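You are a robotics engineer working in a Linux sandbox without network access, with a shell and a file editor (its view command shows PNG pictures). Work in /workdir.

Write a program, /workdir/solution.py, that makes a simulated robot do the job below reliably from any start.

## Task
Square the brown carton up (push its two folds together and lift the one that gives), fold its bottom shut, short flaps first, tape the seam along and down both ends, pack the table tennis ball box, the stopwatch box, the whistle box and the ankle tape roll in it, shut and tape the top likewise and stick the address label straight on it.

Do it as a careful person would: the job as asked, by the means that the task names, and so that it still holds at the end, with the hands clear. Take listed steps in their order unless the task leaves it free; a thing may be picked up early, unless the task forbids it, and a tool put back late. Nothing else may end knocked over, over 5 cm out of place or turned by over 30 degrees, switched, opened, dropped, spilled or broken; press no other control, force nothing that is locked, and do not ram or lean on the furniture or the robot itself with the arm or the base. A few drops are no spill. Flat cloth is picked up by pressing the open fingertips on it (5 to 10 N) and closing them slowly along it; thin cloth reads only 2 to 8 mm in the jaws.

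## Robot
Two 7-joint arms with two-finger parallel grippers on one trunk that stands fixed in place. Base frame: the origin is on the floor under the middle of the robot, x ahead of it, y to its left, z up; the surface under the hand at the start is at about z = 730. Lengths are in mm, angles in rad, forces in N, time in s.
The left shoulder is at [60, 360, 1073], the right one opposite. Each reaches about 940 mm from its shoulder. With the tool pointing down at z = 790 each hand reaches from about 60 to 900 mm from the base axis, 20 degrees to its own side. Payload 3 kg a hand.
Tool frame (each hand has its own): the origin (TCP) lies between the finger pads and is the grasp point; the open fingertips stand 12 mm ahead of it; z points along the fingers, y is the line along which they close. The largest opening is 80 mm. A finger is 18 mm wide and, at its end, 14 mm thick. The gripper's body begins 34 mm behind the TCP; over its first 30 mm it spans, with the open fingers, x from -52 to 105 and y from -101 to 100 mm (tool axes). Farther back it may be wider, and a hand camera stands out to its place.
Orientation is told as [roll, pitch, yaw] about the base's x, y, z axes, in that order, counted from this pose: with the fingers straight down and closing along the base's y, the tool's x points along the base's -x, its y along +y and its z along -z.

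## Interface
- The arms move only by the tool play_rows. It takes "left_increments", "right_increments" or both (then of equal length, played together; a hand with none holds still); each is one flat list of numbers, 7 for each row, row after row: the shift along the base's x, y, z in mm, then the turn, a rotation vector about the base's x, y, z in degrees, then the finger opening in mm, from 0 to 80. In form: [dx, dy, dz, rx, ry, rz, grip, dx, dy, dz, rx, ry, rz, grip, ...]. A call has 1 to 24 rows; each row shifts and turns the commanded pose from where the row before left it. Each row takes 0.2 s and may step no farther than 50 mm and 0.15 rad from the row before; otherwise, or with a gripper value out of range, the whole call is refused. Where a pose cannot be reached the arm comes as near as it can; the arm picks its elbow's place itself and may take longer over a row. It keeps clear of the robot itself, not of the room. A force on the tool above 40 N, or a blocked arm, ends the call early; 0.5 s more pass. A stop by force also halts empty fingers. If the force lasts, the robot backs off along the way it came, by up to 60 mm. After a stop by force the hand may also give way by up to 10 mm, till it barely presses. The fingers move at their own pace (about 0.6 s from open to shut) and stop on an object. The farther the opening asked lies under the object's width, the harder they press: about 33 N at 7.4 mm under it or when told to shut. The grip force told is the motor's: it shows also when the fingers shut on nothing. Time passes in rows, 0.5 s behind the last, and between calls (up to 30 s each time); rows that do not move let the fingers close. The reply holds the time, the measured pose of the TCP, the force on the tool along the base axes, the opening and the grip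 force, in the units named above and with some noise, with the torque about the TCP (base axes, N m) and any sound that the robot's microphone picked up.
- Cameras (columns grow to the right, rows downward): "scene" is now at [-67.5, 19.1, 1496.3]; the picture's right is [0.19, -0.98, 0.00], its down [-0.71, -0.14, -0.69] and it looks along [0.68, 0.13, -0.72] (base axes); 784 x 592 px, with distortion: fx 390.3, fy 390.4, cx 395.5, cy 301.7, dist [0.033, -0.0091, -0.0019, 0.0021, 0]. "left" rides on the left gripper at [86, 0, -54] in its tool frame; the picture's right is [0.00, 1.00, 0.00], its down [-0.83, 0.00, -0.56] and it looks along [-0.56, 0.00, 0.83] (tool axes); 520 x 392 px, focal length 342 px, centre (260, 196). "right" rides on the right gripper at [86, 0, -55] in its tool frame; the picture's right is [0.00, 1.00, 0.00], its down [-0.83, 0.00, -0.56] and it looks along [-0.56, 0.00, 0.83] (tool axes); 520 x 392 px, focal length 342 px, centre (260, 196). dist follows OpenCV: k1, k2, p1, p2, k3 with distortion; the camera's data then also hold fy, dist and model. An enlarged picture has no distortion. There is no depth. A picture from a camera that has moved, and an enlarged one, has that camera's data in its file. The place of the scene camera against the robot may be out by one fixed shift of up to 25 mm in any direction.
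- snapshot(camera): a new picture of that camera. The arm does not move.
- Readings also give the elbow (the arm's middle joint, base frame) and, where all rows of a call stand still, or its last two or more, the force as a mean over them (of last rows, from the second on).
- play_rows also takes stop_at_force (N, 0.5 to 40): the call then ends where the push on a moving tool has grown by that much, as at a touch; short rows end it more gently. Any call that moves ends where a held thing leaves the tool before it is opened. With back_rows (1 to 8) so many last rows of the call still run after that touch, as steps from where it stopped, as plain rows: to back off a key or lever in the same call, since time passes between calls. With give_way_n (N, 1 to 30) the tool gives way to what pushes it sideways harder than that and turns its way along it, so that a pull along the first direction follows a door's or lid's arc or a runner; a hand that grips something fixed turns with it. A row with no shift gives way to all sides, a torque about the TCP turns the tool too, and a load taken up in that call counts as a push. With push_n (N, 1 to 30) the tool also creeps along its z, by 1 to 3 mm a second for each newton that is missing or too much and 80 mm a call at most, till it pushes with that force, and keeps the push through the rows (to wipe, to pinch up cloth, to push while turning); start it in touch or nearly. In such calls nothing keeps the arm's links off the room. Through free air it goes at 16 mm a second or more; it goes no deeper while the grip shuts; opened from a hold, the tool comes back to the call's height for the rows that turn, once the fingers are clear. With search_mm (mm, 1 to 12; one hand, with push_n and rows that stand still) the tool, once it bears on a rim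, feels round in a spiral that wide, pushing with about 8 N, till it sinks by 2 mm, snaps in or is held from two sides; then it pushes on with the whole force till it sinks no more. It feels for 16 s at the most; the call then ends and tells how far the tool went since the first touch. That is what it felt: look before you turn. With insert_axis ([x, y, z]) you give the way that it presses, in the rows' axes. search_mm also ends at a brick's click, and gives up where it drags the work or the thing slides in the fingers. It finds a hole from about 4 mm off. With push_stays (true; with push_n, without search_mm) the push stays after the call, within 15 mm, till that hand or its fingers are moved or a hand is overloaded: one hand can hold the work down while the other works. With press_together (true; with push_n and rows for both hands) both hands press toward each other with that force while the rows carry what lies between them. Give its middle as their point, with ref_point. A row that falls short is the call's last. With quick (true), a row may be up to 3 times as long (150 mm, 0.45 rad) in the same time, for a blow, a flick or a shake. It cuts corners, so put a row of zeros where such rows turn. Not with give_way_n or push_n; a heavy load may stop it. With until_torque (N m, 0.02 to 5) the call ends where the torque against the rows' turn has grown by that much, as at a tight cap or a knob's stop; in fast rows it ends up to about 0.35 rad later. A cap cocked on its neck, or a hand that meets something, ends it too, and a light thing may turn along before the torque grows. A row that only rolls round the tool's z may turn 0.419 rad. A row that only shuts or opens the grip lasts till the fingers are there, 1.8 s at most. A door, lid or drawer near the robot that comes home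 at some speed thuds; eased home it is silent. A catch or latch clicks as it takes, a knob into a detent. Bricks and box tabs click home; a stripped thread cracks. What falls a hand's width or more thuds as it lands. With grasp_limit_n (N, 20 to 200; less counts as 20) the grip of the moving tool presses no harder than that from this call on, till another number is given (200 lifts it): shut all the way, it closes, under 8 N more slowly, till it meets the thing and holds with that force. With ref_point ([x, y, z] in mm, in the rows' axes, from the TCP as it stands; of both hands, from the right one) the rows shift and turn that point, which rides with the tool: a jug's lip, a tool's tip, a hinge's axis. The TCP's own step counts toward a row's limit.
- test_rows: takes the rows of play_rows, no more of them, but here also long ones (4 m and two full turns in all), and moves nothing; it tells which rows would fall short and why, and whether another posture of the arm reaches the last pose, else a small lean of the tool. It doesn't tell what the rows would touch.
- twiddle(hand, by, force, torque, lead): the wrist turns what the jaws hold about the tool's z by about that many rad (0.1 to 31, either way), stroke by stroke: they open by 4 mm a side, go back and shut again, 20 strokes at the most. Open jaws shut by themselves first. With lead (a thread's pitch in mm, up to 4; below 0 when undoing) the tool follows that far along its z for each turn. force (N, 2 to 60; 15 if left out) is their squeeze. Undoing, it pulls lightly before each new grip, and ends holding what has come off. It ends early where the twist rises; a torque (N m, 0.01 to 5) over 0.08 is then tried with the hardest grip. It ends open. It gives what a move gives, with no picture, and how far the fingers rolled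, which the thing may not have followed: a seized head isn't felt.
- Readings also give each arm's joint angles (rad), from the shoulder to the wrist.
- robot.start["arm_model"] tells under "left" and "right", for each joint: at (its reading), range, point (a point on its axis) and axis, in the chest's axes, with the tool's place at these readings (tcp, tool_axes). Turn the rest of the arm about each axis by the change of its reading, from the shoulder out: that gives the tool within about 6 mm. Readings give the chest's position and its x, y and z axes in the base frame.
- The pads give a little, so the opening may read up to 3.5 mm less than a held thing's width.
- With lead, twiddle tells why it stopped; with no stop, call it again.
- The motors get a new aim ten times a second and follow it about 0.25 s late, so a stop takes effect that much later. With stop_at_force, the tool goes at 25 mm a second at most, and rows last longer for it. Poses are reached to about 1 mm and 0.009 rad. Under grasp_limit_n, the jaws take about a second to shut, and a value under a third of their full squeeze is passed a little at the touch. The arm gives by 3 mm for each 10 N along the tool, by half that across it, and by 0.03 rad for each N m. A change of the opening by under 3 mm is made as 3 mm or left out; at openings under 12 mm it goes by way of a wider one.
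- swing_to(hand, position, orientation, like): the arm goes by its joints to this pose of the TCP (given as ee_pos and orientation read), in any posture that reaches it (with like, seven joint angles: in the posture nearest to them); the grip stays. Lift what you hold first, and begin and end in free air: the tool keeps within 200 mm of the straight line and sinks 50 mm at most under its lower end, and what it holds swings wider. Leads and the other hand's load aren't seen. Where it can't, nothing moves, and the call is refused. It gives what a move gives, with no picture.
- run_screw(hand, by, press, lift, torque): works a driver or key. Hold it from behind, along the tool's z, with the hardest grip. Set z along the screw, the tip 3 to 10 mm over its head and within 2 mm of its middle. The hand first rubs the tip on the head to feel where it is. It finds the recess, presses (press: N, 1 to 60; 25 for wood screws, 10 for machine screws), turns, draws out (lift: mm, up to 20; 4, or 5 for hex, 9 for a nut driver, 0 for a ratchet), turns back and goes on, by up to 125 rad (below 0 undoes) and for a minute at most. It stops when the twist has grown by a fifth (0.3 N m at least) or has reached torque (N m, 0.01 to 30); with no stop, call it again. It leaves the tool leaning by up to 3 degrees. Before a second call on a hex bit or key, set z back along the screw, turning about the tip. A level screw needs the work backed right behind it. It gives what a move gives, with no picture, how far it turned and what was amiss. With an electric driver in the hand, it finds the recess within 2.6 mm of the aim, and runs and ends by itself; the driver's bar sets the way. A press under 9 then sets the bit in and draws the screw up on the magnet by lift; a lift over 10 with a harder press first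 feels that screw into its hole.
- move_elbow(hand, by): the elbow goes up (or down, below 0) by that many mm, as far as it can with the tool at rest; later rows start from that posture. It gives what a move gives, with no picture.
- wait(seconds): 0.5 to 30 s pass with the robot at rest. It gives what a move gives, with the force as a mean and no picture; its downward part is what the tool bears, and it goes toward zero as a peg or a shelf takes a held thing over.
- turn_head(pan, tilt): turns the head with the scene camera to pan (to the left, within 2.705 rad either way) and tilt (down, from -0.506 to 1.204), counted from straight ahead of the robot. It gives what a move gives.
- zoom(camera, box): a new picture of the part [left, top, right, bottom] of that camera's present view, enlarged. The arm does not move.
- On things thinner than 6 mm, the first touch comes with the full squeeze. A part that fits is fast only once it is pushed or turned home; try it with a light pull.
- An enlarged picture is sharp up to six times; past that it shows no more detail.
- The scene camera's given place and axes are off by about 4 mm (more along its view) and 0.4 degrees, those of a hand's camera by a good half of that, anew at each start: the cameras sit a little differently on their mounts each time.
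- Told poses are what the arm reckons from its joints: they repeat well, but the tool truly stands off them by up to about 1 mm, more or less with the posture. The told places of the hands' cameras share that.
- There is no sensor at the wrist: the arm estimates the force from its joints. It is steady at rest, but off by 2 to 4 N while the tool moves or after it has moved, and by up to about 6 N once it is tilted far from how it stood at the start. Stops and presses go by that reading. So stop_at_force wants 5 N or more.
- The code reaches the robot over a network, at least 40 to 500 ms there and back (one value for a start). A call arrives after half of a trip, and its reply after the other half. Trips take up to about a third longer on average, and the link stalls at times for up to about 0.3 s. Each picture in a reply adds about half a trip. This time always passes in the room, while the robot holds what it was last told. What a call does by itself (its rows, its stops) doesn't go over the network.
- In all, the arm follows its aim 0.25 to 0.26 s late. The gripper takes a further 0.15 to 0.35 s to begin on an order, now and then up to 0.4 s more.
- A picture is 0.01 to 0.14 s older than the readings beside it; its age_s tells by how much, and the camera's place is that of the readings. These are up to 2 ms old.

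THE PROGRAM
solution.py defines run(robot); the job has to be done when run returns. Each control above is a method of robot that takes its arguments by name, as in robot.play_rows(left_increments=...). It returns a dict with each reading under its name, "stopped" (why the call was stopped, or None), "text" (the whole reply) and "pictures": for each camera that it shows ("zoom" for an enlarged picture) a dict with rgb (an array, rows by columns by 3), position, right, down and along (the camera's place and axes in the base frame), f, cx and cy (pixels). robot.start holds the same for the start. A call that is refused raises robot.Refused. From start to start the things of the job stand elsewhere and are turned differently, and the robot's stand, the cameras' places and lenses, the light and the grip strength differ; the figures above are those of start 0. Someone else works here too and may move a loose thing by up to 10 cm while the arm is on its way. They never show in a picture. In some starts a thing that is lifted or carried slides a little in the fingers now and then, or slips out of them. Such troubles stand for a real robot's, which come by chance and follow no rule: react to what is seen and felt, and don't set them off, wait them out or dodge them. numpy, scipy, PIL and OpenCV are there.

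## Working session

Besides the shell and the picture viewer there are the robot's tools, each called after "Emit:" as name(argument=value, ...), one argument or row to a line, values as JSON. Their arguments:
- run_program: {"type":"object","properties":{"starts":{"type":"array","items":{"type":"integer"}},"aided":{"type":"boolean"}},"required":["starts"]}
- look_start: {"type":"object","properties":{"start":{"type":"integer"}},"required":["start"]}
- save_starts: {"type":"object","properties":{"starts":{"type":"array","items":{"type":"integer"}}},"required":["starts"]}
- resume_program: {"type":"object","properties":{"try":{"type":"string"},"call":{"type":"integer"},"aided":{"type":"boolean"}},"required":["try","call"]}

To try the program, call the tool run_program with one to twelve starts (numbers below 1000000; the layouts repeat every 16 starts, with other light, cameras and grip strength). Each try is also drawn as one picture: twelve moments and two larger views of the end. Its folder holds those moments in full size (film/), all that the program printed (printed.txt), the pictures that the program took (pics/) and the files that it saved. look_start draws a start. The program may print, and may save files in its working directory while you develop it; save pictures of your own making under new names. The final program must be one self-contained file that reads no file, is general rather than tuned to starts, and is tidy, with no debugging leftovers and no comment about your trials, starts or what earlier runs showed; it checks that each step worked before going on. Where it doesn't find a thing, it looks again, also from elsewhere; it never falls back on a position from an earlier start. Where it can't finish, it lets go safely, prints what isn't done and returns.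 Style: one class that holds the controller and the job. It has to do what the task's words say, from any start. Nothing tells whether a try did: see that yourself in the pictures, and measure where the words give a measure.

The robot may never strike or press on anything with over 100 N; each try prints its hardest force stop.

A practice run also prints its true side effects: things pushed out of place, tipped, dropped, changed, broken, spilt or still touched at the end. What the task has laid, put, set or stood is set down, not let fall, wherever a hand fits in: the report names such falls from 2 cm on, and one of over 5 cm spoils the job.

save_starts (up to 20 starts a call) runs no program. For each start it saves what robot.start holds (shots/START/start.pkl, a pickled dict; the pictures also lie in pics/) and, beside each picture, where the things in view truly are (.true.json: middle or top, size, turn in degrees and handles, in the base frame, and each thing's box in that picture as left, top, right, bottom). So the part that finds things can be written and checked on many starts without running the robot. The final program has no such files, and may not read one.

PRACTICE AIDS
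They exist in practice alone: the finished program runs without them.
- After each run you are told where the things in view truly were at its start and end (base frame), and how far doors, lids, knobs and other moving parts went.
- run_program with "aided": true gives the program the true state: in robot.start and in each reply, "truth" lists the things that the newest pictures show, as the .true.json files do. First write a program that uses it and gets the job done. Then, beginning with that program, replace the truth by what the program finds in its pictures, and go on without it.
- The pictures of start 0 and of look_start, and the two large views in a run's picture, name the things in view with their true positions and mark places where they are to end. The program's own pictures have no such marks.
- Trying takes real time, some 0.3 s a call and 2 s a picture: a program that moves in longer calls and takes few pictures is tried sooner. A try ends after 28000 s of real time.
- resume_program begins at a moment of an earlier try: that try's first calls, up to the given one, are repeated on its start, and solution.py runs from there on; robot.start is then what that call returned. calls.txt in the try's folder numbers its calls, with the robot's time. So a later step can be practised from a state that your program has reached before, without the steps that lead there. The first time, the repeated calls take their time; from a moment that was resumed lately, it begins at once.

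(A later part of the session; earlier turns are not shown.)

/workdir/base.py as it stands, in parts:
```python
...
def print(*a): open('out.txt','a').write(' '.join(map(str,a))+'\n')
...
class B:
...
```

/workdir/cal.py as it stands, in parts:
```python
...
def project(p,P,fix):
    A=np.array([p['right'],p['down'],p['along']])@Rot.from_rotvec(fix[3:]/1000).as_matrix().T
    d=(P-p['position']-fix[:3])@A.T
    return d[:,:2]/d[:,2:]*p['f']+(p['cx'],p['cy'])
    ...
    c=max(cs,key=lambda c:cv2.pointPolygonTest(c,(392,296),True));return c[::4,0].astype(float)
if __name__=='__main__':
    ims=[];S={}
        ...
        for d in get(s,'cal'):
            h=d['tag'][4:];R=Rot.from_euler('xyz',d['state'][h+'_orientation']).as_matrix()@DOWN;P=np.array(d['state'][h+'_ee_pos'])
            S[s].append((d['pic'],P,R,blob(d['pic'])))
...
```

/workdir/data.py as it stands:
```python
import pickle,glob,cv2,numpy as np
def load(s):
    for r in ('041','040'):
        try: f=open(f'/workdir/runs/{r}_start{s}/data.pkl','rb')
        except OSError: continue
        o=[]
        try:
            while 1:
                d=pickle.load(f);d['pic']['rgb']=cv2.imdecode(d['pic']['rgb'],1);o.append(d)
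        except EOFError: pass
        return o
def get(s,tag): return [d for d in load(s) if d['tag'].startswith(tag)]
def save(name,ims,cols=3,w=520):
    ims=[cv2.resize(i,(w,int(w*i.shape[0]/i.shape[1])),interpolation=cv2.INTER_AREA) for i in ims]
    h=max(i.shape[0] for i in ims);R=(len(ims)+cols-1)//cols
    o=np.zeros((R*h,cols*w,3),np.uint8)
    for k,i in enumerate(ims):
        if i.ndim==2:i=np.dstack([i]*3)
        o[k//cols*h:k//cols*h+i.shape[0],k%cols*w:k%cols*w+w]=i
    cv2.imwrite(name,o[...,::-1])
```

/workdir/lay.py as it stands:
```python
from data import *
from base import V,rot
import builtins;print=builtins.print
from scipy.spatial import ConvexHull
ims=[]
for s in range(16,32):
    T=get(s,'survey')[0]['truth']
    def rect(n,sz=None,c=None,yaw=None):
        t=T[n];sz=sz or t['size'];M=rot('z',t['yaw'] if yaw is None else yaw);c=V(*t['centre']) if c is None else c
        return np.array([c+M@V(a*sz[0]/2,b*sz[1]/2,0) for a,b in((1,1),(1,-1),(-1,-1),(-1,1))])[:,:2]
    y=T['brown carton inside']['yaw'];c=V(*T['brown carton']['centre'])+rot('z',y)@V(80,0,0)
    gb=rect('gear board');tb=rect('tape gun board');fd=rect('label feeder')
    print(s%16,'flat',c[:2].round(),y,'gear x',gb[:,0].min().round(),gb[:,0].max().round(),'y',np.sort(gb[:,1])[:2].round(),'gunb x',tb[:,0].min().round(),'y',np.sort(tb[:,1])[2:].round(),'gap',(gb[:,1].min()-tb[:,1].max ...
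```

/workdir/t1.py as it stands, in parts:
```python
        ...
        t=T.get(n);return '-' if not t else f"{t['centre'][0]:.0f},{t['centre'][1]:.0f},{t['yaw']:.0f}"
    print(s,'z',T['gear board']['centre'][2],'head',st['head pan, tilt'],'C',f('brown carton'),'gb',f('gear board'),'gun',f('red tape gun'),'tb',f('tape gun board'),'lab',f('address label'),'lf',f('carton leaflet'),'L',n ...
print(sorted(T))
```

View /workdir/v/m.png

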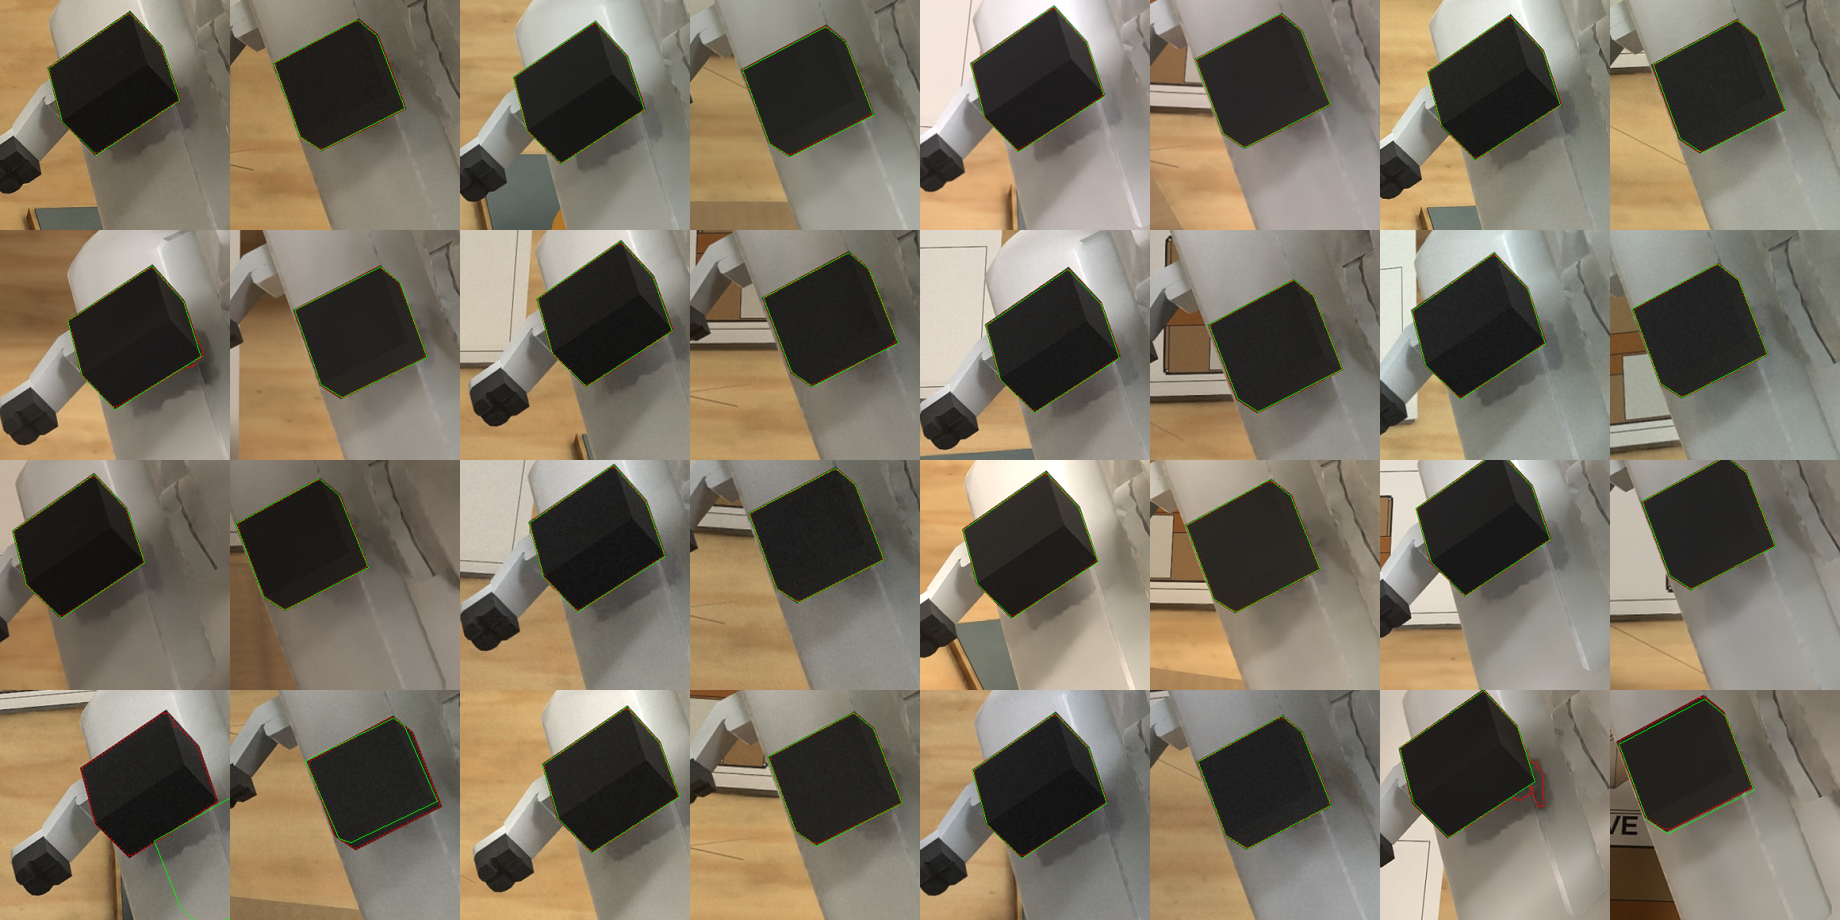

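```bash
cd /workdir && sed -i "s/;fd=rect('label feeder')/;t=T['address label'];fd=rect('address label',(120,118),V(*t['centre'])+rot('z',t['yaw'])@V(0,25,0))/" lay.py && python3 lay.py
cat > see.py <<'E'
import itertools
from collections import namedtuple

import cv2
import numpy as np
from scipy.ndimage import map_coordinates
from scipy.optimize import least_squares
from scipy.spatial.transform import Rotation

View = namedtuple("View", "rgb origin axes focal centre")
CORNERS = np.array(list(itertools.product((-0.5, 0.5), repeat=3)))


def sin(degrees):
    return np.sin(np.radians(degrees))


def cos(degrees):
    return np.cos(np.radians(degrees))


def shift(x=0.0, y=0.0, z=0.0):
    pose = np.eye(4)
    pose[:3, 3] = x, y, z
    return pose


def turn(axis, degrees):
    pose = np.eye(4)
    i, j = {"x": (1, 2), "y": (2, 0), "z": (0, 1)}[axis]
    pose[i, i] = pose[j, j] = cos(degrees)
    pose[j, i], pose[i, j] = sin(degrees), -sin(degrees)
    return pose


def placed(x, y, z, yaw):
    return shift(x, y, z) @ turn("z", yaw)


def yaw_of(pose):
    return np.degrees(np.arctan2(pose[1, 0], pose[0, 0]))


def apply(pose, points):
    return np.asarray(points, float) @ pose[:3, :3].T + pose[:3, 3]


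def make_view(picture, fix=np.zeros(6)):
    axes = np.array([picture["right"], picture["down"], picture["along"]], float)
    return View(np.ascontiguousarray(picture["rgb"]), np.add(picture["position"], fix[:3]),
                Rotation.from_rotvec(fix[3:], degrees=True).apply(axes), picture["f"],
                np.array([picture["cx"], picture["cy"]]))


def project(view, points):
    local = (points - view.origin) @ view.axes.T
    return local[..., :2] / np.maximum(local[..., 2:], 5) * view.focal + view.centre


def unproject(view, pixels, height):
    rays = (pixels - view.centre) / view.focal @ view.axes[:2] + view.axes[2]
    return view.origin + rays * (height - view.origin[2]) / rays[..., 2:]


def edge_maps(view):
    """Edge strength (0 to 1) for eight directions, as a function of the blur in pixels."""
    image = cv2.GaussianBlur(view.rgb.astype(np.float32), (0, 0), 0.9)
    level = cv2.blur(image.mean(2), (41, 41)) + 25
    across, down = cv2.Sobel(image, -1, 1, 0) / 8, cv2.Sobel(image, -1, 0, 1) / 8
    xx, xy, yy = (across * across).sum(2), (across * down).sum(2), (down * down).sum(2)
    slopes = np.array([np.sqrt(np.abs(xx * float(sin(a) ** 2) - xy * float(sin(2 * a)) + yy * float(cos(a) ** 2)))
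                       for a in np.arange(0, 180, 22.5)]) / level
    slopes = np.maximum(slopes - np.roll(slopes, 4, 0), 0)
    slopes /= slopes + 0.04
    return {blur: np.array([cv2.GaussianBlur(m, (0, 0), blur) for m in slopes]) for blur in (4, 2, 0.7)}


def directions(view, lines):
    ends = project(view, lines)
    along = ends[..., 1, :] - ends[..., 0, :]
    return np.round(np.arctan2(along[..., 1], along[..., 0]) * 8 / np.pi) % 8


def support(view, maps, points, direction):
    pixels = project(view, points)
    index = [np.broadcast_to(direction, pixels.shape[:-1]), pixels[..., 1], pixels[..., 0]]
    return map_coordinates(maps, index, order=1)


def block_lines(blocks, eye, spacing=6.0):
    """Short pieces of those edges of the blocks (pose, size) that can be seen from the eye."""
    lines = []
    for pose, size in blocks:
        for a, b in itertools.combinations(CORNERS * size, 2):
            length = np.linalg.norm(b - a)
            if np.count_nonzero(b - a) == 1 and length > spacing:
                points = a + np.outer(np.arange(spacing / 2, length, spacing), b - a) / length
                lines.append(apply(pose, np.stack([points, points + (b - a) / length], 1)))
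    lines = np.concatenate(lines)
    return lines[~hidden(lines[:, 0], blocks, eye)]


def hidden(points, blocks, eye):
    result = np.zeros(len(points), bool)
    for pose, size in blocks:
        back = np.linalg.inv(pose)
        start = apply(back, points)
        way = apply(back, eye) - start + 1e-9
        half = np.divide(size, 2) - 0.1
        limits = np.array([(-half - start) / way, (half - start) / way])
        result |= np.maximum(limits.min(0).max(1), 0) < limits.max(0).min(1)
    return result


def grid(centre, steps, counts):
    axes = [c + s * np.arange(-n, n + 1) for c, s, n in zip(centre, steps, counts)]
    return np.stack(np.meshgrid(*axes, indexing="ij"), -1).reshape(-1, len(axes))


def fit_lines(view, maps, model, guess, steps, reach):
    """Parameters near the guess at which model(parameters) lies best on the picture's edges."""
    steps = np.array(steps, float)
    free = np.greater(reach, 0)
    best = np.array(guess, float)
    for blur, scale, counts in ((4, 1, np.ceil(reach / steps)), (2, 0.5, 2 * free), (0.7, 0.25, 2 * free),
                                (0.7, 0.1, 2 * free), (0.7, 0.04, free * 2)):
        direction = directions(view, model(best[None], slice(None))[0])
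        trials = grid(best, steps * scale, counts)
        scores = np.concatenate([support(view, maps[blur], model(part, 0), direction).mean(1)
                                 for part in np.array_split(trials, len(trials) // 500 + 1)])
        best = trials[scores.argmax()]
    return best, scores.max()
E
cat > cal2.py <<'E'
from data import *
from see import *
import time
DOWN=np.diag([-1.,1,-1,1])
def tool(st,h):
    T=np.eye(4);T[:3,:3]=Rotation.from_euler('xyz',st[h+'_orientation']).as_matrix();T[:3,3]=st[h+'_ee_pos'];return T@DOWN
def shifted(view,lines,reach,step=1.5):
    def model(ps,part):
        l=lines[:,part];return l+(ps@view.axes[:2]).reshape(-1,*[1]*(l.ndim-1),3)
    return fit_lines(view,edge_maps(view),model,(0,0),(step,step),(reach,reach))
if __name__=='__main__':
  O={}
  for s in range(16,32):
    O[s]=[];t=time.time();o=[]
    for d in get(s,'cal'):
        T=tool(d['state'],d['tag'][4:]);v=make_view(d['pic']);B=T@shift(-41,0,-64)
        p,q=shifted(v,block_lines([(B,(22,32,36))],v.origin,2),36)
        O[s].append(('box',{k:x for k,x in d['pic'].items() if k!='rgb'},T,project(v,B[:3,3]+p@v.axes[:2])));o.append(f'{p.round(1)} {q:.2f}')
    d=get(s,'label')[0];v=make_view(d['pic']);t_=d['truth']['address label'];L=placed(*t_['centre'],t_['yaw'])
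    p,q=shifted(v,block_lines([(L,(76,114,.3))],v.origin,3),36)
    O[s].append(('label',{k:x for k,x in d['pic'].items() if k!='rgb'},L,project(v,L[:3,3]+p@v.axes[:2])));o.append(f'{p.round(1)} {q:.2f}')
    d=get(s,'goods')[0];v=make_view(d['pic']);bl=[(placed(*t_['centre'],t_['yaw']),t_['size']) for n,t_ in d['truth'].items() if n.endswith('box') or n=='gear board'];L=shift(*d['truth']['gear board']['centre'])@shift(z=20)
    p,q=shifted(v,block_lines(bl,v.origin,6),36)
    O[s].append(('goods',{k:x for k,x in d['pic'].items() if k!='rgb'},L,project(v,L[:3,3]+p@v.axes[:2])));o.append(f'{p.round(1)} {q:.2f}')
    d=get(s,'gun')[0];v=make_view(d['pic']);t_=d['truth']['tape gun board'];L=placed(*t_['centre'],t_['yaw'])
    p,q=shifted(v,block_lines([(L,t_['size'])],v.origin,6),36)
    O[s].append(('gun',{k:x for k,x in d['pic'].items() if k!='rgb'},L,project(v,L[:3,3]+p@v.axes[:2])));o.append(f'{p.round(1)} {q:.2f}')
    print(s,*o,round(time.time()-t,1))
  pickle.dump(O,open('calobs.pkl','wb'))
E
python3 cal2.py
```

```text
0 flat [566. -57.] -92.0 gear x 425.0 645.0 y [237. 248.] gunb x 430.0 y [-282. -263.] gap 499.0 feeder [696. 194.] gun [515.0, -373.0] 3.0
1 flat [658. -25.] -90.0 gear x 475.0 703.0 y [207. 226.] gunb x 488.0 y [-255. -255.] gap 462.0 feeder [763. 235.] gun [568.0, -352.0] 0.0
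2 flat [643. -46.] 17.0 gear x 429.0 657.0 y [235. 254.] gunb x 433.0 y [-303. -253.] gap 488.0 feeder [681. 145.] gun [522.0, -360.0] -8.0
3 flat [594. -15.] -75.0 gear x 427.0 651.0 y [210. 225.] gunb x 438.0 y [-289. -270.] gap 480.0 feeder [685. 189.] gun [522.0, -381.0] 3.0
4 flat [404.  53.] -94.0 gear x 285.0 513.0 y [287. 306.] gunb x 293.0 y [-269. -244.] gap 531.0 feeder [537. 192.] gun [379.0, -360.0] 4.0
5 flat [608. -75.] -90.0 gear x 453.0 663.0 y [155. 155.] gunb x 438.0 y [-305. -305.] gap 460.0 feeder [713. 185.] gun [518.0, -402.0] 0.0
6 flat [581. -19.] -71.0 gear x 433.0 673.0 y [236. 269.] gunb x 434.0 y [-266. -229.] gap 465.0 feeder [707. 253.] gun [523.0, -354.0] 6.0
7 flat [549. -26.] -80.0 gear x 329.0 557.0 y [186. 205.] gunb x 334.0 y [-254. -242.] gap 428.0 feeder [637. 201.] gun [418.0, -348.0] 2.0
8 flat [ 674. -112.] -2.0 gear x 452.0 686.0 y [143. 169.] gunb x 443.0 y [-324. -312.] gap 455.0 feeder [712. 137.] gun [527.0, -418.0] 2.0
9 flat [581. -91.] -71.0 gear x 436.0 650.0 y [149. 153.] gunb x 443.0 y [-339. -314.] gap 463.0 feeder [681. 136.] gun [528.0, -415.0] -4.0
10 flat [682.  15.] -103.0 gear x 491.0 715.0 y [280. 295.] gunb x 478.0 y [-327. -271.] gap 551.0 feeder [743. 235.] gun [572.0, -410.0] 9.0
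11 flat [584. -34.] -83.0 gear x 384.0 598.0 y [196. 200.] gunb x 375.0 y [-290. -290.] gap 486.0 feeder [649. 227.] gun [455.0, -386.0] 0.0
12 flat [660. -74.] -99.0 gear x 553.0 763.0 y [155. 155.] gunb x 532.0 y [-323. -267.] gap 422.0 feeder [802. 196.] gun [622.0, -375.0] -9.0
13 flat [ 556. -102.] -104.0 gear x 437.0 661.0 y [116. 131.] gunb x 430.0 y [-341. -316.] gap 432.0 feeder [697. 152.] gun [514.0, -418.0] -4.0
14 flat [642.  64.] -82.0 gear x 478.0 692.0 y [295. 299.] gunb x 479.0 y [-313. -257.] gap 552.0 feeder [716. 228.] gun [570.0, -365.0] -9.0
16 [  2.5 -12.1] 0.74 [ -0.5 -12.8] 0.79 [  0.7 -13.4] 0.73 [ -1.1 -13.6] 0.67 [ -1.  -14.2] 0.83 [  0.2 -13.5] 0.63 [ -4.4 -13.9] 0.64 1.6
17 [  4.  -11.6] 0.75 [  1.4 -10.2] 0.80 [  4.8 -11.7] 0.71 [  2.  -11.3] 0.69 [  4.9 -14.4] 0.86 [  3.8 -14.5] 0.60 [  1.1 -10.5] 0.64 1.5
18 [ -4.  -13.6] 0.74 [  0.3 -14.4] 0.80 [ -2.5 -14.1] 0.72 [ -0.4 -14.2] 0.65 [ -2.2 -14.1] 0.71 [ -4.7 -12.5] 0.59 [  1.6 -11.8] 0.64 1.5
19 [ -3.9 -13.1] 0.73 [ -0.4 -11.9] 0.78 [ -2.2 -12.7] 0.72 [ -1.6 -11.7] 0.67 [ -4.5 -13. ] 0.76 [ -6.3 -11.9] 0.61 [-1.3 -8.5] 0.63 1.4
20 [ 5.6 -9.6] 0.69 [ 7.2 -4.2] 0.74 [ 6.1 -9.4] 0.72 [ 5.9 -5. ] 0.68 [ 2.2 -9.3] 0.67 [ -2.  -10.7] 0.57 [ 2.1 -1. ] 0.48 1.6
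21 [  6.5 -11.2] 0.74 [ 10.3 -12.2] 0.78 [  8.2 -10.3] 0.72 [  9.5 -11.2] 0.65 [ 6.8 -9.5] 0.83 [ 7.5 -8.5] 0.62 [12.3 -9.2] 0.72 1.4
22 [ 4.2 -2.9] 0.74 [ 5.9 -2.8] 0.79 [ 4.7 -1.9] 0.73 [ 4.9 -1.2] 0.67 [ 2.5 -0.8] 0.82 [1.7 0.2] 0.61 [5.9 1.1] 0.70 1.4
23 [-11.   -6.3] 0.72 [-6.7 -7.8] 0.77 [-9.6 -6.2] 0.72 [-7.8 -6.8] 0.64 [-10.9  -3.8] 0.75 [-10.1  -2.2] 0.61 [-7.  -7.8] 0.63 1.4
24 [-13.1  -9.5] 0.74 [-13.7 -12.3] 0.78 [-15.1 -10.9] 0.73 [-15.8 -13.1] 0.68 [-18.9 -11.1] 0.62 [-16.1 -10.5] 0.58 [-19.2 -16.1] 0.62 1.5
25 [ -1.2 -17.3] 0.60 [  7.3 -15.5] 0.69 [  0.1 -17.6] 0.66 [  4.1 -16.1] 0.59 [ -3.  -17.3] 0.53 [ -3.3 -16. ] 0.57 [  4.6 -14. ] 0.62 1.4
26 [-7.  -9.8] 0.71 [ -2.6 -12.3] 0.79 [ -6.5 -10.4] 0.73 [ -3.7 -11.7] 0.63 [ -8.7 -10.3] 0.68 [-9.6 -8.3] 0.62 [ -3.6 -12.5] 0.68 1.4
27 [ -7.3 -18.8] 0.73 [ -4.1 -20.7] 0.79 [ -6.4 -19.5] 0.71 [ -5.4 -20.7] 0.63 [ -9.5 -18.7] 0.72 [ -8.7 -16.9] 0.61 [ -3.9 -19.8] 0.66 1.5
28 [  3.8 -10.8] 0.62 [11.7 -9.2] 0.65 [  6.4 -10.7] 0.66 [11.  -9.5] 0.56 [  6.2 -12.4] 0.65 [  5.5 -11.3] 0.58 [12.8 -8.9] 0.68 1.2
29 [  7.1 -11.3] 0.71 [ 12.3 -11.4] 0.76 [  8.5 -10.6] 0.73 [ 11.1 -10.7] 0.64 [  7.6 -11.1] 0.72 [  6.3 -10.3] 0.59 [ 13.8 -10.2] 0.68 1.4
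30 [-1.8 -7.1] 0.72 [ 1.  -9.2] 0.79 [-0.8 -7.8] 0.73 [ 0.1 -8.8] 0.67 [-1.8 -8.4] 0.78 [-2.1 -6.1] 0.56 [  1.  -10.4] 0.63 1.4
31 [-23.  -18.4] 0.41 [-10.3 -16.3] 0.48 [-21.7 -18.1] 0.51 [-15.1 -16.7] 0.51 [6.5 6.2] 0.48 [-25.4  -9.5] 0.52 [-13.4 -12. ] 0.59 1.5Traceback (most recent call last):
  File "/workdir/lay.py", line 11, in <module>
    y=T['brown carton inside']['yaw'];c=V(*T['brown carton']['centre'])+rot('z',y)@V(80,0,0)
                                           ~^^^^^^^^^^^^^^^^
KeyError: 'brown carton'
```

```bash
cd /workdir && cat > cal3.py <<'E'
import pickle
from see import *
np.set_printoptions(suppress=True,linewidth=200)
O=pickle.load(open('calobs.pkl','rb'))
def mv(p,f): return make_view(dict(p,rgb=np.zeros((1,1,3))),f)
def err(o,f,box):
    k,p,T,px=o;v=mv(p,f);P=apply(T,box if k=='box' else (0,0,0))
    return (project(v,P)-px)/v.focal*np.linalg.norm(P-v.origin)
def solve(s,box,use=slice(4)):
    return least_squares(lambda f:np.r_[np.concatenate([err(o,f,box) for o in O[s][use]])/.4,f[:3]/12,f[3:]/.3],np.zeros(6)).x
def table(box,use=slice(4),show=True):
    E=[]
    for s in O:
        f=solve(s,box,use);e=[(unproject(mv(p,f),px,T[2,3])-T[:3,3])[:2] for k,p,T,px in O[s][4:]]
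        if s==31:e[0]*=0
        E.append(np.concatenate(e))
        if show:print(s,f.round(1),np.abs([err(o,f,box) for o in O[s][:4]]).max().round(2),E[-1].round(1))
    E=np.array(E);print('mean',E.mean(0).round(2),'sd',E.std(0).round(2))
r=least_squares(lambda x:np.concatenate([np.r_[np.concatenate([err(o,x[3+6*i:9+6*i],x[:3]) for o in O[s]])/.5,x[3+6*i:6+6*i]/12,x[6+6*i:9+6*i]/.3] for i,s in enumerate(O)]),np.r_[-41,0,-64,np.concatenate([solve(s,(-41,0,-64)) for s in O])],loss='soft_l1',max_nfev=15)
print(r.x[:3]);table(r.x[:3]);table((-41,0,-64),show=False);table(r.x[:3],slice(2),show=False)
E
python3 cal3.py
```

```text
[-41.12373584  -0.1307596  -63.85536419]
16 [-11.1   5.2  -2.9  -0.2   0.3  -0.3] 0.18 [ 0.1  0.8 -0.8  0.8 -2.3  1.9]
17 [-11.2  -0.1  -2.9  -0.    0.1   0.3] 0.51 [ 2.1  1.2  0.8  1.5 -1.2  1.5]
18 [ -3.3  -3.4 -13.4   0.1   0.1   0.1] 0.17 [ 0.1 -0.3  0.   1.  -2.1  0.9]
19 [ -4.9  -3.  -12.2  -0.1  -0.    0.2] 0.56 [ 0.3  1.2 -0.2  1.7 -1.7  1.5]
20 [-2.3  7.4 -5.6 -0.7  0.1  0.4] 0.4 [-1.8  0.8 -1.2  2.  -1.3  1.1]
21 [ -4.5   6.6 -13.5   0.2  -0.2   0. ] 0.33 [ 0.   1.  -0.3  0.  -1.   0.6]
22 [-1.8  5.8 -7.  -0.1 -0.3  0. ] 0.34 [-0.2  1.  -1.4  0.8 -1.2 -0. ]
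23 [  0.4  -9.1 -10.5   0.1  -0.1  -0.1] 0.27 [-1.7  0.1 -1.5 -1.   3.2  1.2]
24 [-6.9 -5.7 -4.1 -0.1  0.3 -0.7] 0.29 [-0.6  1.7  0.1  1.2 -0.1  1.9]
25 [  1.1   6.  -18.4  -0.4   0.2  -0. ] 0.43 [-0.3  1.2  1.3  0.3  1.3  0.9]
26 [ -0.9  -3.5 -12.1   0.2   0.1  -0.3] 0.23 [1.  1.  0.9 2.  0.6 1.9]
27 [ -9.1  -4.7 -15.2   0.1   0.1  -0.2] 0.33 [-0.2  1.9 -0.7  1.9 -1.3  1.2]
28 [  5.    3.7 -14.8  -0.    0.1   0.4] 0.1 [0.5 0.7 2.  0.2 2.6 1.6]
29 [ -1.4   8.8 -14.5   0.   -0.1   0.1] 0.12 [ 1.5  0.5  2.1  1.4  2.1 -0.3]
30 [-1.4 -0.6 -7.9  0.2  0.1 -0.1] 0.24 [1.7 0.5 0.1 0.6 1.4 0.7]
31 [  5.9  -9.9 -23.5  -0.5   0.1  -0.2] 0.39 [-0.  -0.  -0.8 -2.   1.9 -0.1]
mean [0.15 0.83 0.02 0.78 0.06 1.04] sd [1.05 0.57 1.09 1.07 1.73 0.69]
mean [ 0.41  1.02  0.09  1.1  -0.31  0.89] sd [1.11 0.6  1.12 1.09 1.73 0.68]
mean [-0.01  0.91 -0.01  0.99 -0.08  1.62] sd [1.8  1.8  1.52 1.55 2.21 1.55]
```

```bash
cd /workdir && cat >> cal3.py <<'E'
pickle.dump({s:solve(s,(-41,0,-64)) for s in O},open('fix.pkl','wb'))
pickle.dump({s:solve(s,(-41,0,-64),slice(None)) for s in O if s!=31},open('fixtrue.pkl','wb'))
E
python3 cal3.py >/dev/null; cat > t2.py <<'E'
from data import *
from see import *
F=pickle.load(open('fixtrue.pkl','rb'))
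def flatpose(T):
    y=T['brown carton inside']['yaw'];return placed(*T['brown carton left wall']['centre'][:2],730,y)@shift(110)
ims=[]
for ss in ((17,21,16),(24,)):
  acc=0
  for s in ss:
    d=get(s,'flat')[0];v=make_view(d['pic'],F[s]);P=flatpose(d['truth'])
    g=np.stack(np.meshgrid(np.arange(-200,200,.25),np.arange(140,-145,-.25)),-1);z=np.minimum(12.5,12.5+(g[...,:1]+30)*5.5/160)
    px=project(v,apply(P,np.concatenate([g,z],-1))).astype(np.float32)
    acc=acc+cv2.remap(v.rgb,px[...,0],px[...,1],cv2.INTER_CUBIC).astype(float)/len(ss)
  im=acc.astype(np.uint8)
  for x in (-190,-30,190): im[::8,int((x+200)*4)]=(0,255,255)
  for y in (-131,-50.5,50.5,131): im[int((140-y)*4),::8]=(0,255,255)
  ims.append(np.concatenate([im[:,:130],im[:,600:760],im[:,-130:]],1))
save('v/m.png',ims,2,420)
E
python3 t2.py; python3 - <<'E'
import pickle
f=open('/workdir/runs/029_start1/log.pkl','rb');L=[]
try:
    while 1:L.append(pickle.load(f))
except EOFError: pass
for t in [l for l in L if l.get('truth')][-1]['truth']:
    if 'carton' in t['name']:print({k:v for k,v in t.items() if k not in('moves','shut_open','handles')})
E
```

```text
{'name': 'brown carton', 'centre': [568.0, 57.0, 782.0], 'size': [220.0, 101.0, 4.0], 'yaw': 14.0, 'tilt': 90, 'foot_top_z': [732.0, 833.0]}
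{'name': 'brown carton back top flap', 'centre': [607.0, -101.0, 874.0], 'axis': [-0.97, -0.24, 0.0], 'pivot': [607.0, -102.0, 833.0], 'now': 0.8}
{'name': 'brown carton left top flap', 'centre': [479.0, -49.0, 870.0], 'axis': [-0.24, 0.97, 0.0], 'pivot': [479.0, -49.0, 829.0], 'now': 0.0}
{'name': 'brown carton front top flap', 'centre': [568.0, 57.0, 874.0], 'axis': [0.97, 0.24, 0.0], 'pivot': [568.0, 57.0, 833.0], 'now': 0.9}
{'name': 'brown carton back wall', 'centre': [607.0, -102.0, 782.0], 'axis': [0.0, 0.0, -1.0], 'pivot': [714.0, -73.0, 782.0], 'now': 89.8}
{'name': 'brown carton left wall', 'centre': [479.0, -49.0, 782.0], 'axis': [0.0, 0.0, -1.0], 'pivot': [500.0, -127.0, 782.0], 'now': 90.2}
```

View /workdir/v/m.png

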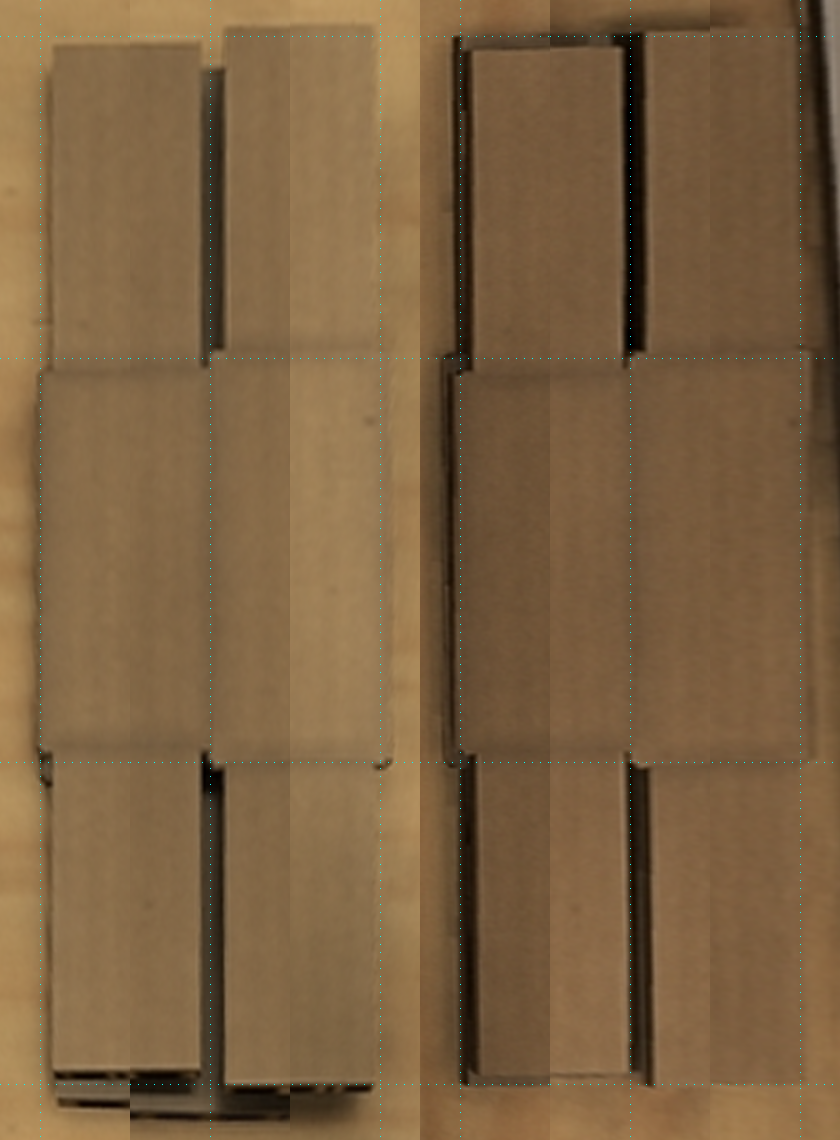

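```bash
cd /workdir && cat >> see.py <<'E'


TABLE = 730.0
BOARD = 740.0
LABEL_HEIGHT = 805.0
GUN_HEIGHT = 769.0


def fit_pose(view, maps, lines, pose, reach, swing, shear=0, step=None):
    """Slide, turn and shear lines given in the frame of pose; returns pose, shear and score."""
    def model(trials, part):
        x, y, z = np.moveaxis(lines[:, part], -1, 0)
        dx, dy, yaw, skew = trials.T.reshape(4, -1, *[1] * x.ndim)
        x, y = x + y * sin(skew), y * cos(skew)
        return np.stack(np.broadcast_arrays(dx + x * cos(yaw) - y * sin(yaw), dy + x * sin(yaw) + y * cos(yaw),
                                            z + pose[2, 3]), -1)

    step = 7 * np.linalg.norm(pose[:3, 3] - view.origin) / view.focal
    angle = np.degrees(step / np.linalg.norm(lines[:, 0, :2], axis=1).mean())
    (x, y, yaw, skew), score = fit_lines(view, maps, model, (*pose[:2, 3], yaw_of(pose), 0),
                                         (step, step, angle, 2 * angle), (reach, reach, swing, shear))
    return placed(x, y, pose[2, 3], yaw), skew, score


def fit_blocks(view, maps, blocks, pose, reach, swing, shear=0, spacing=6.0):
    lines = block_lines(blocks, apply(np.linalg.inv(pose), view.origin), spacing)
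    return fit_pose(view, maps, lines, pose, reach, swing, shear)


def circle_lines(x, y, z, radius):
    angles = np.arange(0, 360, 300 / radius)[:, None] + (0, 1)
    return np.stack([x + radius * cos(angles), y + radius * sin(angles), z + 0 * angles], -1)


def side_blocks(pose, long, upper=0, lower=0):
    """One wall with its two flaps; x runs along the wall, y into the carton and z up."""
    length, half = (220, 51) if long else (160, 47)
    return [(pose, (length, 3.5, 2 * half))] + [
        (pose @ shift(z=end * half) @ turn("x", -end * angle) @ shift(z=end * 40.75), (length - 5, 3.5, 81.5))
        for end, angle in ((-1, lower), (1, upper))]


def flat_blocks():
    layer = (side_blocks(shift(-190, 0, -1) @ turn("y", -2) @ shift(80) @ turn("x", 90), False)
             + side_blocks(shift(80, 0, 4.5) @ turn("x", 90), True))
    return [(shift(z=6.3) @ turn("y", half) @ pose, size) for half in (0, 180) for pose, size in layer]


def top_view(view, image, pose, xs, ys):
    """The image resampled on the plane of pose, rows along xs and columns along ys."""
    points = np.stack(np.meshgrid(xs, ys, 0, indexing="ij"), -1)[:, :, 0]
    return cv2.remap(image, project(view, apply(pose, points)).astype(np.float32), None, cv2.INTER_LINEAR)


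def colour_mask(view, colour):
    red, green, blue = np.moveaxis(cv2.GaussianBlur(view.rgb.astype(np.float32), (0, 0), 1.0), 2, 0) + 6
    tests = {
        "blue": lambda: (red < 0.6 * blue) & (green < 0.8 * blue),
        "green": lambda: (red < 0.62 * green) & (blue < 0.8 * green),
        "yellow": lambda: (green - blue > 0.47 * red) & (green < 1.05 * red) & (green > 0.68 * red),
        "red": lambda: (green < 0.45 * red) & (green - blue < 0.14 * red),
        "brown": lambda: (blue < 0.72 * red) & (green > 0.58 * red) & (green < 0.95 * red),
        "dark": lambda: (green < 0.5 * np.median(green)) & (blue > 0.95 * red) & (blue < 1.6 * red),
    }
    return tests[colour]().astype(np.uint8)


def blobs(mask, smallest):
    """Outlines of the patches at least `smallest` pixels wide, largest first."""
    size = int(smallest) | 1
    filled = cv2.drawContours(mask.copy(), cv2.findContours(mask, cv2.RETR_EXTERNAL, cv2.CHAIN_APPROX_NONE)[0], -1, 1, -1)
    filled = cv2.morphologyEx(filled, cv2.MORPH_OPEN, cv2.getStructuringElement(cv2.MORPH_ELLIPSE, (size, size)))
    outlines = cv2.findContours(filled, cv2.RETR_EXTERNAL, cv2.CHAIN_APPROX_NONE)[0]
    return [outline[:, 0] for outline in sorted(outlines, key=cv2.contourArea, reverse=True)]


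def spot_flat(view):
    """Rough pose of the flat carton, told by the two dark slots between its flaps."""
    grey = view.rgb.mean(2).astype(np.float32)
    dark = np.minimum(1 - grey / (cv2.morphologyEx(grey, cv2.MORPH_CLOSE, np.ones((9, 9))) + 1), 0.4)
    layers = np.dstack([dark, colour_mask(view, "brown")])
    span = np.arange(-440, 441, 2.5)
    best = (0, None)
    for yaw in np.arange(-135, 45, 1.5):
        pose = placed(570, -20, TABLE + 10, yaw)
        dark, brown = cv2.split(top_view(view, layers, pose, span, span))
        line = cv2.blur(dark, (13, 2))
        slots = np.min([np.roll(line, offset, 1) for offset in (-43, -29, 29, 43)], 0)
        score = (slots - cv2.blur(dark, (33, 3))) * (cv2.blur(brown, (95, 120)) > 0.85)
        row, column = np.unravel_index(score.argmax(), score.shape)
        if score[row, column] > best[0]:
            best = (score[row, column], pose @ shift(span[row] - 1, span[column], -10))
    return best


def spot_gun(view):
    """Rough pose of the tape gun, told by its red hub and its red handle."""
    parts = [unproject(view, outline, GUN_HEIGHT + 20)[:, :2].astype(np.float32)
             for outline in blobs(colour_mask(view, "red"), view.focal / 90)[:4]]
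    shapes = [(np.array(centre), max(size)) for centre, size, _ in map(cv2.minAreaRect, parts)]
    for (hub, width), (handle, length) in itertools.permutations(shapes, 2):
        dx, dy = hub - handle
        if 55 < width < 95 and 100 < length < 190 and 105 < np.hypot(dx, dy) < 165:
            return placed(*hub, GUN_HEIGHT, np.degrees(np.arctan2(dy, dx)) - 9) @ shift(-127, -26.5)
    return None


def spot_label(view):
    """Rough place of the label, told by the dark feeder under it."""
    for outline in blobs(colour_mask(view, "dark"), view.focal / 90):
        centre, size, _ = cv2.minAreaRect(unproject(view, outline, TABLE + 25)[:, :2].astype(np.float32))
        if 95 < min(size) and max(size) < 220 and 350 < centre[0] < 1000 and abs(centre[1]) < 480:
            return shift(centre[0] - 20, centre[1], LABEL_HEIGHT)
    return None


def table_front(view):
    xs = np.arange(150, 800, 2.0)
    light = np.percentile(top_view(view, view.rgb[..., 0] * colour_mask(view, "brown"), shift(z=TABLE), xs,
                                   np.arange(-450, 451, 4.0)), 80, axis=1)
    return xs[np.flatnonzero(light[:-60] < 0.68 * np.median(light[-110:])).max()]
E
cat > t3.py <<'E'
from data import *
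from see import *
import time
np.set_printoptions(suppress=True,linewidth=200)
F=pickle.load(open('fix.pkl','rb'))
def flatpose(T):
    y=T['brown carton inside']['yaw'];return placed(*T['brown carton left wall']['centre'][:2],730,y)@shift(110)
def e(P,T):
    if P is None: return 'NONE'
    D=np.linalg.inv(T)@P;return f'({D[0,3]:.1f},{D[1,3]:.1f},{yaw_of(D):.1f})'
def draw(v,P,lines,c=(0,255,255)):
    im=v.rgb.copy()
    for q in project(v,apply(P,lines[:,0])): cv2.circle(im,tuple((q*16).round().astype(int)),12,c,-1,cv2.LINE_AA,4)
    return im
if __name__=='__main__':
  ims=[]
  for s in range(16,32):
    D={d['tag']:d for d in load(s)};T=D['label']['truth'];v=make_view(D['survey']['pic'],F[s]);t=time.time()
    q,P=spot_flat(v);o=[s,f'{q:.2f}',round(time.time()-t,1)]
    z=make_view(D['flat']['pic'],F[s]);m=edge_maps(z);r=[fit_blocks(z,m,flat_blocks(),P@turn('z',a)@shift(30),6,2) for a in (0,180)]
    o+=[e(r[0][0],flatpose(T)),f'{r[0][2]:.2f}/{r[1][2]:.2f}']
    g=T['red tape gun'];G=placed(*g['handles'][0],g['yaw']);o+=['gun',e(spot_gun(v),G)]
    l=T['address label'];L=placed(*l['centre'],l['yaw']+90);P=spot_label(v);o+=['lab',e(P,L)]
    if P is not None:
        z=make_view(D['label']['pic'],F[s]);r=fit_blocks(z,edge_maps(z),[(np.eye(4),(114,76,.3))],P,30,40);o+=[e(r[0],L),round(r[2],2)]
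    print(*o,'X0',table_front(v),round(time.time()-t,1))
    z=make_view(D['gun']['pic'],F[s]);ims.append(draw(z,G,np.concatenate([circle_lines(127,26.5,24,54),circle_lines(127,26.5,24,37),circle_lines(233,-34,27,12),block_lines([(shift(4),(128,21,30))],apply(np.linalg.inv(G),z.origin))]))[50:560,180:620])
  save('v/m.png',ims[5:8],3,600)
E
python3 t3.py
```

```text
16 0.32 0.9 (-237.7,-108.4,93.1) 0.10/0.09 gun (6.8,1.7,-3.2) lab NONE X0 404.0 1.1
17 0.29 0.6 (-0.2,1.7,-0.1) 0.48/0.37 gun (10.1,1.0,-1.9) lab NONE X0 536.0 0.8
18 0.26 0.6 (0.2,0.2,-0.3) 0.49/0.32 gun (8.2,0.4,-1.5) lab NONE X0 404.0 0.8
19 0.31 0.7 (-1.0,0.6,-0.2) 0.48/0.35 gun (9.5,3.7,-3.1) lab NONE X0 404.0 0.9
20 0.29 0.7 (-0.9,0.5,0.6) 0.44/0.34 gun (5.6,3.6,-3.3) lab NONE X0 254.0 0.8
21 0.29 0.7 (0.1,1.2,0.1) 0.47/0.37 gun (9.1,2.8,-2.9) lab NONE X0 486.0 0.8
22 0.28 0.6 (0.0,0.8,0.3) 0.50/0.32 gun (9.2,3.0,-3.2) lab NONE X0 404.0 0.8
23 0.30 0.6 (0.5,0.9,0.3) 0.45/0.34 gun (6.8,1.1,-2.0) lab NONE X0 304.0 0.8
24 0.30 0.6 (0.5,1.5,0.2) 0.44/0.25 gun (8.6,5.6,-4.0) lab NONE X0 394.0 0.8
25 0.30 0.7 (1.3,2.2,0.4) 0.50/0.31 gun (9.0,1.9,-2.6) lab NONE X0 406.0 0.8
26 0.21 0.7 (-1.8,3.0,0.6) 0.42/0.31 gun (8.7,7.3,-4.8) lab NONE X0 456.0 0.8
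27 0.31 0.7 (-0.6,1.4,0.4) 0.47/0.36 gun (8.2,3.3,-3.2) lab NONE X0 354.0 0.8
28 0.26 0.7 (-1.0,3.0,0.5) 0.44/0.34 gun (12.6,1.0,-0.8) lab NONE X0 492.0 0.9
29 0.27 0.7 (-0.5,0.7,-0.4) 0.43/0.33 gun (11.2,1.2,-2.2) lab NONE X0 406.0 0.8
30 0.23 0.6 (-0.8,2.7,0.3) 0.45/0.37 gun (11.4,-0.7,-0.9) lab NONE X0 442.0 0.8
31 0.31 0.6 (1.1,1.2,0.1) 0.49/0.35 gun (9.2,0.2,-1.6) lab NONE X0 334.0 0.8
```

View /workdir/v/m.png

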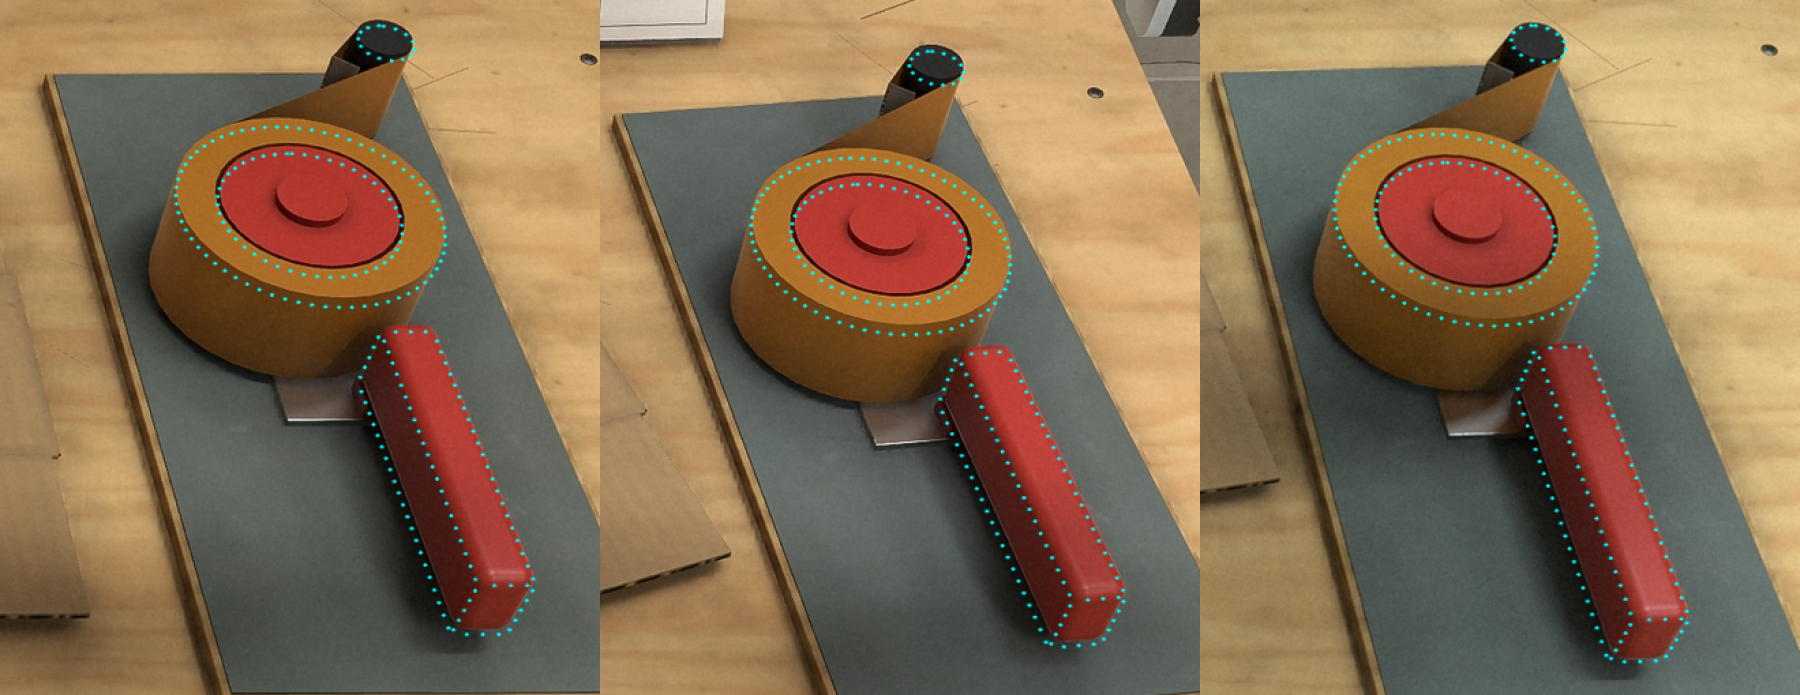

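```bash
cd /workdir && cat > t4.py <<'E'
from t3 import *
from scipy.optimize import minimize
FT=pickle.load(open('fixtrue.pkl','rb'))
for s in range(16,32,2):
    D={d['tag']:d for d in load(s)};T=D['label']['truth'];v=make_view(D['survey']['pic'],F[s]);l=T['address label'];L=placed(*l['centre'],l['yaw']+90)
    g=T['gear board'];G=placed(*g['centre'],g['yaw']);g=T['tape gun board'];G2=placed(*g['centre'],g['yaw']+90)
    pts=np.r_[apply(L,[(-28,0,-55),(30,-48,-28),(0,-25,0)]),apply(G,[(95,95,5),(-95,-95,5)]),apply(G2,[(-150,50,5)])]
    b=cv2.blur(v.rgb,(3,3));print(s,[b[int(y),int(x)].tolist() for x,y in project(v,pts)],np.median(b,(0,1)))
    xs=np.arange(150,800,2.);light=np.percentile(top_view(v,v.rgb[...,0]*colour_mask(v,'brown'),shift(z=730),xs,np.arange(-450,451,4.)),80,axis=1)
    x0=g['centre'][0]-230;k=int((x0-150)/2);print('   ',x0-40,(light[k-20:k+25:2]/np.median(light[-110:])*100).astype(int))
# gun dims
Vs=[]
for s in range(16,31):
    D={d['tag']:d for d in load(s)};g=D['gun']['truth']['red tape gun'];G=placed(*g['handles'][0],g['yaw'])
    for v in (make_view(D['gun']['pic'],FT[s]),make_view(D['w gun']['pic'])):
        m=edge_maps(v);Vs.append((v,{k:m[k].astype(np.float16) for k in (2,)},G))
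def sc(lines,sel=slice(None)): return np.mean([support(v,m[2].astype(np.float32),apply(G,lines[:,0]),directions(v,apply(G,lines))).mean() for v,m,G in Vs[sel]])
for v,m,G in Vs[:16]: m[2]=m[2].astype(np.float32)
Vs=Vs[:16]
def sc(lines,sel=slice(None)): return np.mean([support(v,m[2],apply(G,lines[:,0]),directions(v,apply(G,lines))).mean() for v,m,G in Vs[sel]])
r=minimize(lambda p:-sc(np.r_[circle_lines(*p[:3],54)*1,circle_lines(*p[:3],p[3])]),(130,26,27,36),method='Nelder-Mead');print(r.x,r.fun)
r=minimize(lambda p:-sc(circle_lines(*p[:2],27,12),slice(0,None,2)),(234,-34),method='Nelder-Mead');print(r.x,r.fun)
E
python3 t4.py
```

```text
16 [[34, 31, 28], [51, 52, 53], [224, 217, 197], [39, 71, 124], [91, 93, 83], [71, 73, 65]] [113.  95.  69.]
    344.0 [ 45  42  42  42  42  42  41  39  35  34  37  43  67  62  64  63 104 115 113 113 109 103  98]
18 [[47, 42, 41], [75, 75, 81], [255, 253, 253], [106, 110, 109], [207, 198, 194], [86, 89, 86]] [141. 120.  96.]
    353.0 [ 36  36  36  36  36  37  35  30  26  39  56  62  67  65 107 122 119 119 119 118 115 115 114]
20 [[42, 41, 39], [54, 57, 60], [241, 237, 228], [67, 71, 67], [88, 92, 87], [95, 100, 94]] [141. 116.  87.]
    208.0 [ 37  36  35  36  35  35  35  35  35  34  57  60  74 109 105 106 106 103 100  99  98  98  96]
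22 [[31, 30, 28], [53, 56, 61], [235, 231, 223], [89, 96, 91], [60, 65, 59], [74, 78, 73]] [128. 112.  86.]
    352.0 [ 34  35  34  34  35  35  32  26  19  24  41  63  67  63 107 108 107 108 107 103 100 100 100]
24 [[31, 29, 27], [46, 46, 47], [212, 200, 186], [75, 77, 70], [73, 74, 68], [80, 81, 73]] [114.  92.  67.]
    356.0 [ 45  45  46  46  45  43  41  38  46  59  74  79  76 103 121 119 122 121 120 118 116 112 113]
26 [[45, 40, 36], [62, 61, 61], [254, 250, 231], [156, 167, 189], [111, 113, 101], [125, 128, 114]] [140. 120.  88.]
    399.0 [ 43  43  42  40  40  41  49  45  42  39  42  47  68  71  71  84 131 129 129 129 129 129 128]
28 [[33, 33, 32], [54, 56, 59], [220, 217, 209], [82, 89, 85], [90, 97, 90], [106, 115, 108]] [118. 107.  84.]
    453.0 [ 54  51  49  43  35  36  36  36  36  35  56  78  80  82  81 136 133 132 131 131 129 126 124]
30 [[40, 41, 41], [49, 52, 58], [226, 225, 226], [82, 90, 89], [174, 172, 170], [99, 107, 107]] [120. 105.  85.]
    400.0 [  0   0   0   0  17  54  56  53  48  43  37  70  75  76  75 116 114 113 112 112 109 111 110]
[130.9043756   25.34766832  25.75132813  36.61135561] -0.4515911936759949
[236.90380756 -35.95386837] -0.5116058588027954
```

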